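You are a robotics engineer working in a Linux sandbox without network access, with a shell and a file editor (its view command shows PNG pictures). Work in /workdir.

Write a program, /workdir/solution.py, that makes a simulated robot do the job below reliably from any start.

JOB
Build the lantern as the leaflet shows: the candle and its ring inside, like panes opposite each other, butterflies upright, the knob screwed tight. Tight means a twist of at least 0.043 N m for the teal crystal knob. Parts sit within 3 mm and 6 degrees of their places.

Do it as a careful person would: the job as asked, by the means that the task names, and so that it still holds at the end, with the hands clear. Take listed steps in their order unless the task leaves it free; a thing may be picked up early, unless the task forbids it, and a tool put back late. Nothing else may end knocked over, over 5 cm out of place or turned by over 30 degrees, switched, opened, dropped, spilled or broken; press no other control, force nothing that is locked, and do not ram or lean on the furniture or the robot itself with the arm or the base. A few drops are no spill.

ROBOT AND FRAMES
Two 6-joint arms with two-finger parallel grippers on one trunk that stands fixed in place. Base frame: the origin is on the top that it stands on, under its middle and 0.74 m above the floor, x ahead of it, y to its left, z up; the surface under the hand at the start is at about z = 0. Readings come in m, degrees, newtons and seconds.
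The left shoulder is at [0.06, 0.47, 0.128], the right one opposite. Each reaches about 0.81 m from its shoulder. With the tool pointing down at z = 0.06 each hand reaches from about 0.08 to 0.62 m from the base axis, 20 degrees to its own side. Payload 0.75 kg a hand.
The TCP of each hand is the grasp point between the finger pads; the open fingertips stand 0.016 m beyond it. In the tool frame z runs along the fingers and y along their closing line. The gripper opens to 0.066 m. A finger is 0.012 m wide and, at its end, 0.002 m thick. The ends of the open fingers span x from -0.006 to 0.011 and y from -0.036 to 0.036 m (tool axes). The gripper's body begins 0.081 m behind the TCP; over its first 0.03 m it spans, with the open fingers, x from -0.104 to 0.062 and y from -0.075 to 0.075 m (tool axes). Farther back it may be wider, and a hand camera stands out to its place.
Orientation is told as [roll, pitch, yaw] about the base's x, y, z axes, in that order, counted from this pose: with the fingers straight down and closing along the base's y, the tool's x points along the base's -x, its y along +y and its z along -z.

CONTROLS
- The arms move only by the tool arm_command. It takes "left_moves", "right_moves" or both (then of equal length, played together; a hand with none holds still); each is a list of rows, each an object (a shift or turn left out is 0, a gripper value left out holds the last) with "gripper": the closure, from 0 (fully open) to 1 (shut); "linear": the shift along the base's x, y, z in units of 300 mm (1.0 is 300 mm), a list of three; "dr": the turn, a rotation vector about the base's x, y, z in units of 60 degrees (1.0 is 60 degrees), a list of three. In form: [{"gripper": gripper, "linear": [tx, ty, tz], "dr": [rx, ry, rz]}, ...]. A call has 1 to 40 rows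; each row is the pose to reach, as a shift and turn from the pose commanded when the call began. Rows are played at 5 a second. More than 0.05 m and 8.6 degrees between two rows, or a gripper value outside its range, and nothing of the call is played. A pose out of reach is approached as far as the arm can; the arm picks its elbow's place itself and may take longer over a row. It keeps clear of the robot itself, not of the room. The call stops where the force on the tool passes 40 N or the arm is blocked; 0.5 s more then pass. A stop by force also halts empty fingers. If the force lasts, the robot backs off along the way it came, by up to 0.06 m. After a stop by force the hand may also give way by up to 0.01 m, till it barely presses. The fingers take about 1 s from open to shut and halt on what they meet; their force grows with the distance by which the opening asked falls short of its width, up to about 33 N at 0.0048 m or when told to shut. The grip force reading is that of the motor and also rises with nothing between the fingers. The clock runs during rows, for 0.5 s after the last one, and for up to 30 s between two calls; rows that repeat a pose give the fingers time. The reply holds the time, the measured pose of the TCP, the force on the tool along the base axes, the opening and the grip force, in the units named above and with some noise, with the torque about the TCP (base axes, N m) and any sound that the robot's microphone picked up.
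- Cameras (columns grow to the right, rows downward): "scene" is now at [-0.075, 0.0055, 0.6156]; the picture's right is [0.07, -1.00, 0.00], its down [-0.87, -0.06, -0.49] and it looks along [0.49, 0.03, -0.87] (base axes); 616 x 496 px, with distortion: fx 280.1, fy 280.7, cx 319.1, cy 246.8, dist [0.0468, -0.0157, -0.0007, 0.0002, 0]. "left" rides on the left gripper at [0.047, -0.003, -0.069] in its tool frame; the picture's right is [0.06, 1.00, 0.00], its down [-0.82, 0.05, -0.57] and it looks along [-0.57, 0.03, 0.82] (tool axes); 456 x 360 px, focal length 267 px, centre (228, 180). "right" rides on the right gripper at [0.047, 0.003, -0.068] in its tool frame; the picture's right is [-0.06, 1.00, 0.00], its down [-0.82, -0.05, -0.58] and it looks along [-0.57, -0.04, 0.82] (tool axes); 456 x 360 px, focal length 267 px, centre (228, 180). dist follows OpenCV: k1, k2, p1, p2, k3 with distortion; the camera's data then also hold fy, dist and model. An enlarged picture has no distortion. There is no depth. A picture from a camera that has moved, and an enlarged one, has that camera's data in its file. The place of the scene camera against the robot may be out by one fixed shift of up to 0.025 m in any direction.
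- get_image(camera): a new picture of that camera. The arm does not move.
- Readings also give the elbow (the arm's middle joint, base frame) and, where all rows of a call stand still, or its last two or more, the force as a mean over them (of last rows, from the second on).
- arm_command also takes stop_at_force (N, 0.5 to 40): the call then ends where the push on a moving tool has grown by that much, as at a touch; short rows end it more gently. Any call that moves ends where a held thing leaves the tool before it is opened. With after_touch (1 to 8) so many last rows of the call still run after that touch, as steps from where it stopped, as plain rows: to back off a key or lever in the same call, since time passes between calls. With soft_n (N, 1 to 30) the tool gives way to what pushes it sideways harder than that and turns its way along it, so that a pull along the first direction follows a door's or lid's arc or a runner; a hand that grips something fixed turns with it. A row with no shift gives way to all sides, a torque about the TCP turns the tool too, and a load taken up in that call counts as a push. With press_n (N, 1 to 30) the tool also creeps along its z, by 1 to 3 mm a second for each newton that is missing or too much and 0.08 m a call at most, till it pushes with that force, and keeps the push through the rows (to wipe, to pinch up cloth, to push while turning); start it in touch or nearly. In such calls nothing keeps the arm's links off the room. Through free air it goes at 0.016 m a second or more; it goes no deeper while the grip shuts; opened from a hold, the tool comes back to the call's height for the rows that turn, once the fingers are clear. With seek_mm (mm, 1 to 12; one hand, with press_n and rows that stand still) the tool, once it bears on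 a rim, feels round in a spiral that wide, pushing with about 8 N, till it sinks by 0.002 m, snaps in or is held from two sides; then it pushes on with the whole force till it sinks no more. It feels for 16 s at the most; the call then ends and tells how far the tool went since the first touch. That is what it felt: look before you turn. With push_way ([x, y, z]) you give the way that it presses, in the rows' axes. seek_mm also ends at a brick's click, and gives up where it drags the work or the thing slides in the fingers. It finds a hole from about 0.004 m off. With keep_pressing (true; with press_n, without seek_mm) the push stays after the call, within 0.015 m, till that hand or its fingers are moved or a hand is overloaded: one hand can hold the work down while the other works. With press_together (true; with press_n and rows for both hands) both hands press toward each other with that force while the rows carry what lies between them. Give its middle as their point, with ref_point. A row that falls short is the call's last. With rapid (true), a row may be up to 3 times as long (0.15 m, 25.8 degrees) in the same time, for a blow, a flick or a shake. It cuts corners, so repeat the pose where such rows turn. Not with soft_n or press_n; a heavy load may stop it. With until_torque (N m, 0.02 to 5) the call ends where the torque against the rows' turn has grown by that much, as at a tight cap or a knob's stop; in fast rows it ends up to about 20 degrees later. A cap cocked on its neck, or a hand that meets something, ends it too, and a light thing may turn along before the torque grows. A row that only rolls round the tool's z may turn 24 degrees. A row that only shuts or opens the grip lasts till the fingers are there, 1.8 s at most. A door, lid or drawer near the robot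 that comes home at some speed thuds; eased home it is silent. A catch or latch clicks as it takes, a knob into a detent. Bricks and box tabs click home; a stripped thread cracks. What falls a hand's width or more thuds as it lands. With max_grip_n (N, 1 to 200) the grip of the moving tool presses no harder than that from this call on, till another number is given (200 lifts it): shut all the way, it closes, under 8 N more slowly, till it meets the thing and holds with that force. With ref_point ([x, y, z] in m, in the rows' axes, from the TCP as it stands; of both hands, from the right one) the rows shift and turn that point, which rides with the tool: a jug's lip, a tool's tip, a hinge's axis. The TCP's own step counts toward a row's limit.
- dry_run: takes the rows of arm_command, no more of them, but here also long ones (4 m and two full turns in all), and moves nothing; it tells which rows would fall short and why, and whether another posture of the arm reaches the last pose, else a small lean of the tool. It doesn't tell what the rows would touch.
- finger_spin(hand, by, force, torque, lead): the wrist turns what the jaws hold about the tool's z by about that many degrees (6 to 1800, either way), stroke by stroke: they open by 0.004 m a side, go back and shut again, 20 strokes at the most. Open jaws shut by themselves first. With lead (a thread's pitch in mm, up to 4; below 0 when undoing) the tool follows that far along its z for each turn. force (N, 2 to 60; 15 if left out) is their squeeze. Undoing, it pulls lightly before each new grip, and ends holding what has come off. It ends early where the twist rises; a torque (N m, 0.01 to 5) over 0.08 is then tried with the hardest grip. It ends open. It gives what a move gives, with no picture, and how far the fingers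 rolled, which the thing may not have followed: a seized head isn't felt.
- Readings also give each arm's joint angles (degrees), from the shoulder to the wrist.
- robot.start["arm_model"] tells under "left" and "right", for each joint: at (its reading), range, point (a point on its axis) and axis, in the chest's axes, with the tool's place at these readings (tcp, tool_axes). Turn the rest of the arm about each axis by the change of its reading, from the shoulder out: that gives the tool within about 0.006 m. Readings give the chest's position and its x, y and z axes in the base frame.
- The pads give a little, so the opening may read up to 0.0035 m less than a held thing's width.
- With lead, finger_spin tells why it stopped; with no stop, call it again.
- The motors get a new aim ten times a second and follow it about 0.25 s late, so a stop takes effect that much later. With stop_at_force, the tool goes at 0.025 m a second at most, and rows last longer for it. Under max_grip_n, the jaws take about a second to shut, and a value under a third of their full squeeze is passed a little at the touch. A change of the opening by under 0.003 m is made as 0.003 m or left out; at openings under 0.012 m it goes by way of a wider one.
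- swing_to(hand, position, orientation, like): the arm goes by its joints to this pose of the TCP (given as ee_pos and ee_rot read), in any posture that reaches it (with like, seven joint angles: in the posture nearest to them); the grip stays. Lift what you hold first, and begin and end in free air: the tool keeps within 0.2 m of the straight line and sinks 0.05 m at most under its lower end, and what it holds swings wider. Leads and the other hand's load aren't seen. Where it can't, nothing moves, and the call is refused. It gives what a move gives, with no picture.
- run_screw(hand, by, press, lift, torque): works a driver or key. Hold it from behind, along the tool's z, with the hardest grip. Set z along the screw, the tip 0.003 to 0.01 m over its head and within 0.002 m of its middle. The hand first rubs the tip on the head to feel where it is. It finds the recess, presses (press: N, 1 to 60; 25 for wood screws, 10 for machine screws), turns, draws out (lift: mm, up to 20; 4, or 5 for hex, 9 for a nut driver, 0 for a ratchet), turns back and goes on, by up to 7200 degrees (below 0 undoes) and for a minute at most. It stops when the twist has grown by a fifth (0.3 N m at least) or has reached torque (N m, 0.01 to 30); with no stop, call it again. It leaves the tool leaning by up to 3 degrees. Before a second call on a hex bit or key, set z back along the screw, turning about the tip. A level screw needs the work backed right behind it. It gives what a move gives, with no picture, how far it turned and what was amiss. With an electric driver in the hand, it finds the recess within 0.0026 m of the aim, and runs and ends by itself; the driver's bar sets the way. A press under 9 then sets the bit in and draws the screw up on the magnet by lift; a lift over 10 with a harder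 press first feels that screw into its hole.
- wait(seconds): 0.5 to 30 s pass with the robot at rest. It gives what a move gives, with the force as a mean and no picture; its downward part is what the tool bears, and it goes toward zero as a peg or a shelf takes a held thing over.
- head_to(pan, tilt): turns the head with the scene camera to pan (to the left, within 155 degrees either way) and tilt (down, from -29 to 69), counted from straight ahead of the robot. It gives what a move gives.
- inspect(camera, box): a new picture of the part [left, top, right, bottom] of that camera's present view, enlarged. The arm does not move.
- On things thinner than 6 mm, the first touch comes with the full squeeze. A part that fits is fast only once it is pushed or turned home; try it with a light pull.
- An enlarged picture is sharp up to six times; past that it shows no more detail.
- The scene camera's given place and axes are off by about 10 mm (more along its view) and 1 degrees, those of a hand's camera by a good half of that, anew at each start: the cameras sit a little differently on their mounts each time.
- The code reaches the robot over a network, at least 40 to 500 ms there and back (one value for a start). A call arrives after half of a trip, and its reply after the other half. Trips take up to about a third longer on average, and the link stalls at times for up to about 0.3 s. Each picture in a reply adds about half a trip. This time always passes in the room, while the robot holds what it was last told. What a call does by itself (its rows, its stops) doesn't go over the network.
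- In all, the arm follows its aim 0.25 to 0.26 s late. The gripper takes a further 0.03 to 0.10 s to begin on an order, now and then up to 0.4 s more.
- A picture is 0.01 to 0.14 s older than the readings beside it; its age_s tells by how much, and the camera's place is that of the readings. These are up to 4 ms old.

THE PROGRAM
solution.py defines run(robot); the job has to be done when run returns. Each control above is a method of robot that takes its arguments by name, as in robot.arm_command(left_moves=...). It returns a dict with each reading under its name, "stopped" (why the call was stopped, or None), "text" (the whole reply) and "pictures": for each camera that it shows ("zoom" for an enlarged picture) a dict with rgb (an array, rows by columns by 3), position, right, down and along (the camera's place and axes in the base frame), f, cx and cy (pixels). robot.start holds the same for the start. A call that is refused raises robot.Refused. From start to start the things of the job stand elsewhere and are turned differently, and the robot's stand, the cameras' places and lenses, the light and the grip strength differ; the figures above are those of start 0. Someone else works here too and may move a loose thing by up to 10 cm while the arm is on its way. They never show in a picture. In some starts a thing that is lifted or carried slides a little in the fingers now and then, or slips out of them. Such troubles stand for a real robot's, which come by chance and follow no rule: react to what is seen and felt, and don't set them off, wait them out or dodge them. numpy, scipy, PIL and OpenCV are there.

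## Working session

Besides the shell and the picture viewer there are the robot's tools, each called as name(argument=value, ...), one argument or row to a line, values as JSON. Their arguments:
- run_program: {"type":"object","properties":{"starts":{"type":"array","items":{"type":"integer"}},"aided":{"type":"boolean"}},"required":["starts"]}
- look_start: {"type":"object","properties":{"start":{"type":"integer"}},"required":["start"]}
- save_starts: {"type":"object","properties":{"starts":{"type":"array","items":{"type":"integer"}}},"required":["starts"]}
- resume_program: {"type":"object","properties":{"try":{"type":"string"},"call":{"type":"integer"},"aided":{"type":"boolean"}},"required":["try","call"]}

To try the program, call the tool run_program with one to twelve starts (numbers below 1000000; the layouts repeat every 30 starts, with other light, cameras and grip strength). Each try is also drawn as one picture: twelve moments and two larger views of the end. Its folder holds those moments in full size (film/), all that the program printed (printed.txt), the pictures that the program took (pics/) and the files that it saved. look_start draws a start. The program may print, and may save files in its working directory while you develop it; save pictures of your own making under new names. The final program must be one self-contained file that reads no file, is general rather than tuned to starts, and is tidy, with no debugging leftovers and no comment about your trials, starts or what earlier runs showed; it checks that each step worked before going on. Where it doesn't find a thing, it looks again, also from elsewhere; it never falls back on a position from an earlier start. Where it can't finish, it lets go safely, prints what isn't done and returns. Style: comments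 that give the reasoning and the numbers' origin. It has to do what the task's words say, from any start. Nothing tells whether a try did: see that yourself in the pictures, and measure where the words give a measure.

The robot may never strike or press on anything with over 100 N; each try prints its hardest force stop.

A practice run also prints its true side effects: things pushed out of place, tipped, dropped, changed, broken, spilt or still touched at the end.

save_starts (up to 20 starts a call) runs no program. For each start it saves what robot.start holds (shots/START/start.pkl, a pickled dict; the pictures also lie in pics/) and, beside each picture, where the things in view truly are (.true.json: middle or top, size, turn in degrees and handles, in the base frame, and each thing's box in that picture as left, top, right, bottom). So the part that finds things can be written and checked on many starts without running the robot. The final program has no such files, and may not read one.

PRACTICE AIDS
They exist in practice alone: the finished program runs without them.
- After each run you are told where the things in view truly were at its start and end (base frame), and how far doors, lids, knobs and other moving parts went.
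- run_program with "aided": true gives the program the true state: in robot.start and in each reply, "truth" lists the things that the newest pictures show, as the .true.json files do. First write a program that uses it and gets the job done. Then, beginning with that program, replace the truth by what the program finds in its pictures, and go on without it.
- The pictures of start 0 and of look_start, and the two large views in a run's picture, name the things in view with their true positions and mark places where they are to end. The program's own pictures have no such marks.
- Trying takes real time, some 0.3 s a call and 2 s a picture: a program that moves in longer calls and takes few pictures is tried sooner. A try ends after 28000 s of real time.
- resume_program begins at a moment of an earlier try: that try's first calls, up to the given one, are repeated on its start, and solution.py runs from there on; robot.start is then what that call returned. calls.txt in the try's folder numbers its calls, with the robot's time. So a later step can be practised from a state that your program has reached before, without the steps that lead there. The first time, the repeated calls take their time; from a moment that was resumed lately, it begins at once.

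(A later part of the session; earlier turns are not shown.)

```bash
cd /workdir && wc -l src/*.py && cat mk.sh && cat src/a_geom.py src/b_shapes.py src/c_vision.py
```

```text
  188 src/a_geom.py
  105 src/b_shapes.py
  175 src/c_vision.py
  273 src/d_arm.py
  221 src/e_bench.py
  289 src/f_find.py
  110 src/g_plan.py
  236 src/h_hands.py
  175 src/i_job.py
 1772 total
#!/bin/bash
cd /workdir; cat "$@" > solution.py
"""Builds the butterfly lantern in the leaflet's order: base, candle, ring, posts, panes, roof, knob.

The parts fit within about 1.5 mm, while the arms' readings are off by ten times that. So the arms
first calibrate themselves on pictures of the lantern's base. Things are then found by matching the
edges of their known shapes in the hand cameras' pictures, and each part is measured again in the
hand, by the other hand's camera, before and while it goes in.

Lengths are in metres and angles in radians; a pose is a 4 x 4 matrix in the base frame.
"""
import collections
import contextlib
import functools
import heapq
import itertools

import cv2
import numpy as np
from scipy.optimize import least_squares
from scipy.spatial import ConvexHull
from scipy.spatial.transform import Rotation

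MM = 0.001
DEG = np.pi / 180
X, Y, Z = 0, 1, 2
UP = np.array([0.0, 0.0, 1.0])


class Trouble(Exception):
    """A step did not go as planned; the caller looks again and tries anew."""


class NoWay(Trouble):
    """No plan was found, so nothing has moved."""


# ---------------------------------------------------------------------------------------- poses

def shift(x=0.0, y=0.0, z=0.0):
    pose = np.eye(4)
    pose[:3, 3] = x, y, z
    return pose


def turn(axis, angle):
    i, j = (axis + 1) % 3, (axis + 2) % 3
    pose = np.eye(4)
    pose[i, i] = pose[j, j] = np.cos(angle)
    pose[j, i] = np.sin(angle)
    pose[i, j] = -pose[j, i]
    return pose


def motion(six):
    """The pose given by a shift and a rotation vector."""
    pose = shift(*six[:3])
    pose[:3, :3] = cv2.Rodrigues(np.array(six[3:], float))[0]
    return pose


def inverse(pose):
    result = shift(*(-pose[:3, 3] @ pose[:3, :3]))
    result[:3, :3] = pose[:3, :3].T
    return result


def apply(pose, points):
    return np.asarray(points) @ pose[:3, :3].T + pose[:3, 3]


def raised(pose, height):
    return shift(z=height) @ pose


def heading(pose):
    return np.arctan2(pose[Y, X], pose[X, X])


def unit(vector):
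    return vector / np.linalg.norm(vector)


def angle_between(a, b):
    return np.arctan2(np.linalg.norm(np.cross(a, b)), np.dot(a, b))


def difference(start, end):
    """The shift and the rotation vector, in base axes, that lead from one pose to another."""
    rotation = Rotation.from_matrix(end[:3, :3] @ start[:3, :3].T)
    return np.r_[end[:3, 3] - start[:3, 3], rotation.as_rotvec()]


def apart(start, end):
    """The distance and the angle between two poses."""
    return np.linalg.norm(difference(start, end).reshape(2, 3), axis=1)


def straight(start, end, length, angle=7 * DEG):
    """Evenly spaced poses after start up to end, at most that length and angle apart."""
    count = int(max(apart(start, end) / (length, angle))) + 1
    origin, whole = shift(*start[:3, 3]), difference(start, end)
    return [origin @ motion(whole * k / count) @ inverse(origin) @ start for k in range(1, count + 1)]


def pointing(yaw, tilt):
    """The tool's attitude: fingers down, leaning by tilt so that they point towards yaw."""
    return turn(Z, yaw) @ turn(Y, np.pi - tilt)


# --------------------------------------------------------------------------------------- solids

def points_along(a, b, spacing):
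    count = int(np.linalg.norm(b - a) / spacing) + 1
    return a + (np.arange(count)[:, None] + 0.5) / count * (b - a)


class Solid:
    """A convex body, as points along its edges and the planes of its faces (outside is positive)."""

    def __init__(self, points, planes, corners=(), edges=()):
        self.points, self.planes, self.corners, self.edges = points, planes, corners, edges
        self.low, self.high = points.min(0), points.max(0)

    def at(self, pose):
        return Solid(apply(pose, self.points), self.planes @ inverse(pose))

    def distance(self, points):
        """How far outside the points are at least."""
        return (self.planes[:, :3] @ points.T + self.planes[:, 3:]).max(0)

    def entry(self, eye, rays):
        """The multiple of each ray at which it enters the body; infinite where it misses."""
        rate = self.planes[:, :3] @ rays.T + 1e-12
        at = -(self.planes[:, :3] @ eye + self.planes[:, 3])[:, None] / rate
        first = np.where(rate < 0, at, -np.inf).max(0)
        last = np.where(rate > 0, at, np.inf).min(0)
        return np.where((first < last) & (first > 0), first, np.inf)


def hull(*outlines, spacing=8 * MM):
    """The solid that just encloses the outlines; its edges hold both ends and both faces' normals."""
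    corners = np.vstack(outlines)
    shell = ConvexHull(corners)
    edges = []
    for face, neighbours in enumerate(shell.neighbors):
        for k, other in enumerate(neighbours):
            normals = shell.equations[[face, other], :3]
            if other > face and normals[0] @ normals[1] < 0.9999:
                edges.append((*corners[np.delete(shell.simplices[face], k)], *normals))
    points = np.vstack([corners] + [points_along(a, b, spacing) for a, b, _, _ in edges])
    return Solid(points, np.unique(shell.equations.round(7), axis=0), corners, edges)


def oblong(length, width, z, x=0, y=0):
    """A level rectangle, given in mm."""
    signs = (1, 1), (-1, 1), (-1, -1), (1, -1)
    return np.array([(x + i * length / 2, y + j * width / 2, z) for i, j in signs]) * MM


def square(width, z, x=0, y=0):
    return oblong(width, width, z, x, y)


def circle(width, z, sides=32):
    """A level regular polygon, given in mm across its flats."""
    angles = (np.arange(sides) + 0.5) * 2 * np.pi / sides
    radius = width / 2 / np.cos(np.pi / sides)
    return np.c_[radius * np.cos(angles), radius * np.sin(angles), np.full(sides, z)] * MM


def block(length, width, low, high, x=0, y=0, **options):
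    return hull(oblong(length, width, low, x, y), oblong(length, width, high, x, y), **options)


def rod(width, low, high, sides=32, **options):
    return hull(circle(width, low, sides), circle(width, high, sides), **options)


def gap(these, those, enough=30 * MM):
    """The clearance between two groups of solids, up to `enough`; negative where they overlap."""
    if not these or not those:
        return enough
    low, high = np.array([b.low for b in those]), np.array([b.high for b in those])
    for a in these:
        boxes_apart = np.maximum(low - a.high, a.low - high).max(1)
        for k in np.flatnonzero(boxes_apart < enough):
            b = those[k]
            enough = min(enough, max(boxes_apart[k], min(a.distance(b.points).min(), b.distance(a.points).min())))
    return enough


# ------------------------------------------------------------------------------------- the kit

class Shape:
    """What a kind of thing looks like. Its origin is the middle of its foot, its z its upright axis.

    marks are outlines on its faces (holes, rims, prints), anticlockwise from outside. Edges lower than
    seen_above are too ragged or too shaded to go by. folds is how many turns about z leave it
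    unchanged. colour is a test that the pixels of the swatch points pass.
    """

    def __init__(self, name, solids, marks=(), seen_above=-1.0, folds=4, spacing=4 * MM, colour=None, swatch=None):
        self.name, self.solids, self.marks, self.folds = name, solids, marks, folds
        self.seen_above, self.spacing, self.colour, self.swatch = seen_above, spacing, colour, swatch
        self.height = max(solid.high[Z] for solid in solids)
        self.radius = max(np.linalg.norm(solid.points - self.middle(), axis=1).max() for solid in solids)
        edges = [edge for solid in solids for edge in solid.edges if np.linalg.norm(edge[1] - edge[0]) > 1.2 * MM]
        for mark in marks:
            facing = unit(np.cross(mark, np.roll(mark, -1, 0)).sum(0))
            edges += [(a, b, facing, facing) for a, b in zip(mark, np.roll(mark, -1, 0))]
        samples = np.array([(point, unit(b - a), one, other) for a, b, one, other in edges
                            for point in points_along(a, b, spacing) if point[Z] > seen_above])
        self.points, self.tangents, self.normals = samples[:, 0], samples[:, 1], samples[:, 2:]
        # Facets that meet at under 15 degrees stand for a round face, which shows only its contour.
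        agreement = (self.normals[:, 0] * self.normals[:, 1]).sum(1)
        self.smooth = (agreement > np.cos(15 * DEG)) & (agreement < 0.9999)

    def middle(self, pose=np.eye(4)):
        return apply(pose, (0, 0, self.height / 2))

    def at(self, pose):
        return [solid.at(pose) for solid in self.solids]

    def twins(self, pose):
        """All the poses in which it is just as in this one."""
        return [pose @ turn(Z, 2 * np.pi * k / self.folds) for k in range(self.folds)]

    def edges(self, pose, eye):
        """The edge points that show from the eye, and the edges' directions there."""
        eye = apply(inverse(pose), eye)
        front = np.einsum('ijk,ik->ij', self.normals, eye - self.points) > 0
        shown = np.flatnonzero(front.any(1) & ~(self.smooth & front.all(1)))
        if len(self.solids) > 1:
            for solid in self.solids:
                shown = shown[solid.entry(eye, self.points[shown] - eye) > 0.995]
        return apply(pose, self.points[shown]), self.tangents[shown] @ pose[:3, :3].T


def assembly(carrier, parts):
    """One shape for a carrier and the parts on it, which are given with their poses in its axes."""
    solids = [hull(apply(pose, solid.corners)) for shape, pose in parts for solid in shape.solids]
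    marks = [apply(pose, mark) for shape, pose in parts for mark in shape.marks]
    return Shape(carrier.name, [*carrier.solids, *solids], [*carrier.marks, *marks], carrier.seen_above, 1,
                 carrier.spacing)


def teal(rgb):
    """Red is a third of green and blue in the teal glass, nine tenths in the green board."""
    return rgb[..., 0] + 10.0 < 0.7 * rgb[..., 1:].min(-1)


def pale(rgb):
    """Blue is nine tenths of red in the cream wax, two thirds in wood."""
    return rgb.min(-1) > np.maximum(0.78 * rgb.max(-1), 105)


def lying(shape, axis_height, axis=Y):
    """The pose of a shape on its side, with its middle over the origin."""
    return shift(z=axis_height * MM) @ turn(axis, np.pi / 2) @ shift(z=-shape.height / 2)


# Sizes in mm, measured on close-up pictures of the kit. 24 folds stand for a round thing.
CORNERS = [(x, y) for x in (44, -44) for y in (44, -44)]
SLOTS = -72, -24, 24, 72
BASE = Shape('base', [block(114, 114, 0, 20), rod(48, 20, 26)],
             [square(10.5, 20, x, y) for x, y in CORNERS] + [circle(42, 26)], seen_above=19.5 * MM)
CANDLE = Shape('candle', [rod(38, 0, 52), hull(circle(3.5, 56), circle(9, 62), circle(1, 73))], folds=24,
               spacing=2 * MM, colour=pale, swatch=circle(20, 46, 8))
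RING = Shape('ring', [rod(48, 0, 12)], [circle(40, 12)], folds=24)
POST = Shape('post', [block(9.3, 9.3, 0, 13), block(16, 16, 13, 120),
                      hull(square(6.3, 120), square(6.3, 124), square(2, 129.5))],
             [square(4, 120, x, y) for x in (6, -6) for y in (6, -6)])
PANE = Shape('teal pane', [block(78, 3, 0, 104)], folds=2,
             swatch=np.mgrid[-30:31:10, :1, 86:99:6].reshape(3, -1).T * MM)
WING = MM * np.array([(x, -1.6, z) for x, z in (
    (28.3, 74.7), (22, 74.8), (14, 71.6), (8.3, 67.2), (1.2, 58.8), (1, 43.8), (6, 37.7), (13, 39.2), (15.5, 36.1),
    (18.6, 37.6), (18.7, 40.2), (15.9, 43.1), (16.7, 48), (15.2, 52.3), (21.2, 55), (23.5, 57.8), (25.2, 64),
    (25.5, 70.2))])
BUTTERFLY = Shape('butterfly pane', PANE.solids, [wing * (face, face, 1) for face in (1, -1)
                                                  for wing in (WING, WING[::-1] * (-1, 1, 1))], folds=2)
ROOF = Shape('roof', [block(114, 114, 0, 6), hull(square(75, 6), square(32, 25)), block(32, 32, 25, 39.5),
                      rod(5.5, 39.5, 50, sides=4)], [square(7.6, 6, x, y) for x, y in CORNERS], seen_above=5.5 * MM)
KNOB = Shape('knob', [rod(20, 0, 12), hull(circle(14, 12, 8), circle(27, 18.5, 8), circle(27, 28.5, 8),
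                                           circle(14, 34, 8))], folds=8, colour=teal, swatch=circle(10, 25, 8))
POST_RACK = Shape('post rack', [block(190, 50, 0, 22)], [square(11, 22, x) for x in SLOTS], 21.5 * MM, folds=2)
PANE_RACK = Shape('pane rack', [block(190, 100, 0, 24)], [oblong(4, 80, 24, x) for x in SLOTS], 23.5 * MM, folds=2)
BOARD = Shape('board', [block(320, 640, 0, 8, spacing=20 * MM)], seen_above=7.5 * MM, folds=1, spacing=10 * MM)
BOARD_TOP = 8 * MM

# The ways in which each thing can rest on a level top, the likelier first.
UPRIGHT = np.eye(4)
ATTITUDES = {BASE: [UPRIGHT], CANDLE: [UPRIGHT, lying(CANDLE, 19)], RING: [UPRIGHT], POST: [lying(POST, 8)],
             PANE: [lying(PANE, 1.5, X)], BUTTERFLY: [lying(PANE, 1.5, X)], ROOF: [UPRIGHT],
             KNOB: [lying(KNOB, 13.5), UPRIGHT], POST_RACK: [UPRIGHT], PANE_RACK: [UPRIGHT]}


# --------------------------------------------------------------------------------------- vision

DIRECTIONS = 8  # edge directions told apart in a coarse search


def read_camera(picture):
    camera = shift(*picture['position'])
    axes = np.transpose([picture[axis] for axis in ('right', 'down', 'along')])
    camera[:3, :3] = Rotation.from_matrix(axes).as_matrix()
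    return camera


class View:
    """A hand camera's picture, with that arm's joints and the solids of both arms at that moment."""

    def __init__(self, picture, arm, arms):
        self.rgb, self.f = picture['rgb'], picture['f']
        self.centre = np.array([picture['cx'], picture['cy']]) - 0.5  # pixel k spans k to k + 1
        self.size = np.array(self.rgb.shape[1::-1])
        self.arm, self.arms = arm, arms
        self.joints = arm.backward(read_camera(picture) @ inverse(arm.mount))
        self.camera = arm.camera_on(arm.tool_at(self.joints))
        # A root lifts the edges of dark things; the blur calms the grain.
        self.image = cv2.GaussianBlur(16 * np.sqrt(self.rgb.astype(np.float32) + 16), (0, 0), 0.9)
        self.slope_x, self.slope_y = (cv2.Sobel(self.image, -1, *order, scale=1 / 8) for order in ((1, 0), (0, 1)))
        self.slope = np.sqrt((self.slope_x ** 2 + self.slope_y ** 2).mean(2))
        # The flattest third of a picture shows only grain; an edge stands well above that.
        self.faint = 0.5 + 2.5 * np.percentile(self.slope, 33)
        self.free = None  # see hide()
        self.agreement = None  # see Handler.register()

    @property
    def eye(self):
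        return self.camera[:3, 3]

    def project(self, points):
        """Pixels and depths of points."""
        local = (points - self.eye) @ self.camera[:3, :3]
        depth = np.maximum(local[..., Z], 1 * MM)
        return self.centre + self.f * local[..., :2] / depth[..., None], depth

    def hide(self, solids):
        """Notes how far each pixel sees before it meets an arm or one of these solids."""
        free = np.full(self.size[::-1] // 2, 9, np.float32)
        for solid in self.arms + solids:
            pixels = self.project(solid.points)[0] / 2
            (left, top), (right, bottom) = np.clip([pixels.min(0), pixels.max(0) + 1], 0, self.size // 2).astype(int)
            grid = np.mgrid[top:bottom, left:right][::-1].reshape(2, -1).T
            rays = np.c_[(2 * grid + 0.5 - self.centre) / self.f, np.ones(len(grid))] @ self.camera[:3, :3].T
            patch = free[top:bottom, left:right]
            np.minimum(patch, solid.entry(self.eye, rays).reshape(patch.shape), out=patch)
        free[[0, -1]] = free[:, [0, -1]] = 0
        self.free = cv2.erode(free, np.ones((3, 3))).repeat(2, 0).repeat(2, 1)

    def index(self, pixels):
        """Flat indices of pixels; those outside the picture go to its border, which sees nothing."""
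        whole = np.clip(pixels + 0.5, 0, self.size - 1).astype(np.int32)
        return whole[..., Y] * self.size[X] + whole[..., X]

    def sees(self, points):
        pixels, depth = self.project(points)
        return self.free.ravel()[self.index(pixels)] > depth - 8 * MM

    def colours(self, points):
        """The colours at those of the points that are in view."""
        return self.rgb.reshape(-1, 3)[self.index(self.project(points[self.sees(points)])[0])]

    def edge_maps(self, slack):
        """For each direction, how surely an edge runs within slack pixels, less what clutter gives."""
        doubled = np.arctan2(2 * (self.slope_x * self.slope_y).sum(2), (self.slope_x ** 2 - self.slope_y ** 2).sum(2))
        rows, columns = np.indices(doubled.shape, np.float32)
        across, down = np.cos(doubled / 2), np.sin(doubled / 2)
        sure = self.slope ** 2 / (self.slope ** 2 + np.float32(self.faint) ** 2 * 2)
        for side in (1, -1):
            sure *= self.slope >= cv2.remap(self.slope, columns + side * across, rows + side * down, cv2.INTER_LINEAR)
        disc = cv2.getStructuringElement(cv2.MORPH_ELLIPSE, (2 * slack + 1,) * 2)
        maps = []
        for k in range(DIRECTIONS):
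            aligned = ((1 + np.cos(doubled - np.float32(2 * np.pi * k / DIRECTIONS))) / 2) ** 4
            near = cv2.GaussianBlur(cv2.dilate(sure * aligned, disc), (0, 0), slack / 2)
            maps.append(near - 0.6 * cv2.blur(near, (12 * slack + 1,) * 2))
        return np.array(maps).reshape(DIRECTIONS, -1)

    def outline(self, points, tangents):
        """Pixels, depths and the unit normals in the picture of edge points."""
        pixels, depth = self.project(points)
        run = self.project(points + 0.1 * MM * tangents)[0] - pixels
        return pixels, depth, np.c_[-run[:, Y], run[:, X]] / (np.linalg.norm(run, axis=1, keepdims=True) + 1e-9)

    def nearest_edges(self, pixels, normals, reach):
        """How far along each normal the likeliest edge lies, and how sure it is (0 to 1)."""
        steps = np.arange(-2 * reach, 2 * reach + 0.1, 0.5)
        spots = (pixels[:, None] + normals[:, None] * steps[:, None]).astype(np.float32)
        slope_x, slope_y = (cv2.remap(slope, spots, None, cv2.INTER_CUBIC) for slope in (self.slope_x, self.slope_y))
        nx, ny = normals.T[:, :, None, None]
        across = np.sqrt(((slope_x * nx + slope_y * ny) ** 2).mean(2))
        along = np.sqrt(((slope_x * ny - slope_y * nx) ** 2).mean(2))[:, 1:-1]
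        before, here, after = across[:, :-2], across[:, 1:-1], across[:, 2:]
        strength = np.maximum(here - along, 0) * (here > before) * (here >= after)
        best = np.arange(len(pixels)), (np.sqrt(strength) * np.exp(-0.5 * (steps[1:-1] / reach) ** 2)).argmax(1)
        vertex = (after - before)[best] / (2 * np.maximum((2 * here - before - after)[best], 1e-6))
        sure = strength[best] ** 2 / (strength[best] ** 2 + (self.faint / 2) ** 2)
        return steps[1:-1][best[1]] + 0.5 * np.clip(vertex, -1, 1), sure


def scan(shape, poses, shifts, view, slack):
    """Scores each pose, moved by each of the shifts, by how much of its outline lies near edges."""
    middles = np.array([shape.middle(pose) for pose in poses])
    centres, distances = view.project(middles)
    maps = view.edge_maps(int(np.clip(slack * view.f / np.median(distances) + 0.5, 1, 6)))
    scores = []
    for pose, middle, centre, distance in zip(poses, middles, centres, distances):
        points, tangents = shape.edges(pose, view.eye)
        few = slice(None, None, len(points) // 70 + 1)
        pixels, depth, normals = view.outline(points[few], tangents[few])
        direction = np.round(np.arctan2(normals[:, Y], normals[:, X]) / np.pi * DIRECTIONS).astype(int)
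        # A short shift of the thing moves each point's picture in inverse proportion to its depth.
        moves = view.project(middle + shifts)[0] - centre
        index = view.index(pixels + moves[:, None] * (distance / depth)[:, None])
        seen = view.free.ravel()[index] > depth - 8 * MM
        # The added count keeps a pose that hardly shows from winning by chance.
        scores.append((maps[direction % DIRECTIONS, index] * seen).sum(1) / (seen.sum(1) + 20))
    return np.array(scores)


def fit(shape, pose, views, frame, spread, reach=2 * MM):
    """Draws a pose onto the edges in the views. Returns it with the share of its outline that is met.

    spread is how far the pose may be expected to shift along, and turn about, the frame's axes.
    Several views may disagree a little, or two from nearly the same side would make up a depth.
    """
    def posed(change):
        return frame @ motion(change * spread) @ inverse(frame) @ pose

    change = np.zeros(6)
    for width in (reach, reach, reach / 2, 0.5 * MM, 0.5 * MM):
        current = posed(change)
        nudges = [posed(change + nudge) @ inverse(current) for nudge in 0.01 * np.eye(6)]
        found = []
        for view, which in zip(views, np.eye(len(views)) * (len(views) > 1)):
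            points, tangents = shape.edges(current, view.eye)
            shown = view.sees(points)
            if shown.sum() < 8:
                continue
            pixels, depth, normals = view.outline(points[shown], tangents[shown])
            scale = view.f / np.median(depth)
            offsets, sure = view.nearest_edges(pixels, normals, max(width * scale, 1.2))
            rates = [((view.project(apply(nudge, points[shown]))[0] - pixels) * normals).sum(1) / 0.01
                     for nudge in nudges]
            # Each view may show the thing 0.5 mm aside and 2 % too large or small.
            own = np.c_[0.5 * MM * scale * normals, 0.02 * ((pixels - pixels.mean(0)) * normals).sum(1)]
            rows = np.c_[np.transpose(rates), np.kron(which, own), offsets]
            # An edge is placed to a third of a pixel, and the shapes are true to a quarter of a mm.
            found.append(np.c_[rows / np.hypot(0.35, width / 2 * scale), sure])
        if not found:
            return pose, 0.0
        found = np.vstack(found)
        rates, offsets, sure = found[:, :-2], found[:, -2], found[:, -1]
        so_far = np.r_[change, np.zeros(3 * len(views))]
        step = np.zeros(len(so_far))
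        for _ in range(6):
            # Neighbouring points err alike, so four of them count as one; outliers fade (Cauchy).
            weighted = rates.T * sure / 4 / (1 + (offsets - rates @ step) ** 2)
            step = np.linalg.solve(weighted @ rates + np.eye(len(step)), weighted @ offsets - so_far)
        change = change + step[:6]
    met = sure * (np.abs(offsets - rates @ step) < 2.5)
    return posed(change), met.sum() / (len(met) + 8)


def grid(half, pitch, first=(1, 0, 0), second=(0, 1, 0)):
    """Shifts that cover a square, spanned by two directions."""
    steps = np.arange(-round(half / pitch), round(half / pitch) + 1) * pitch
    return np.array(list(itertools.product(steps, steps))) @ np.array([first, second], float)
```

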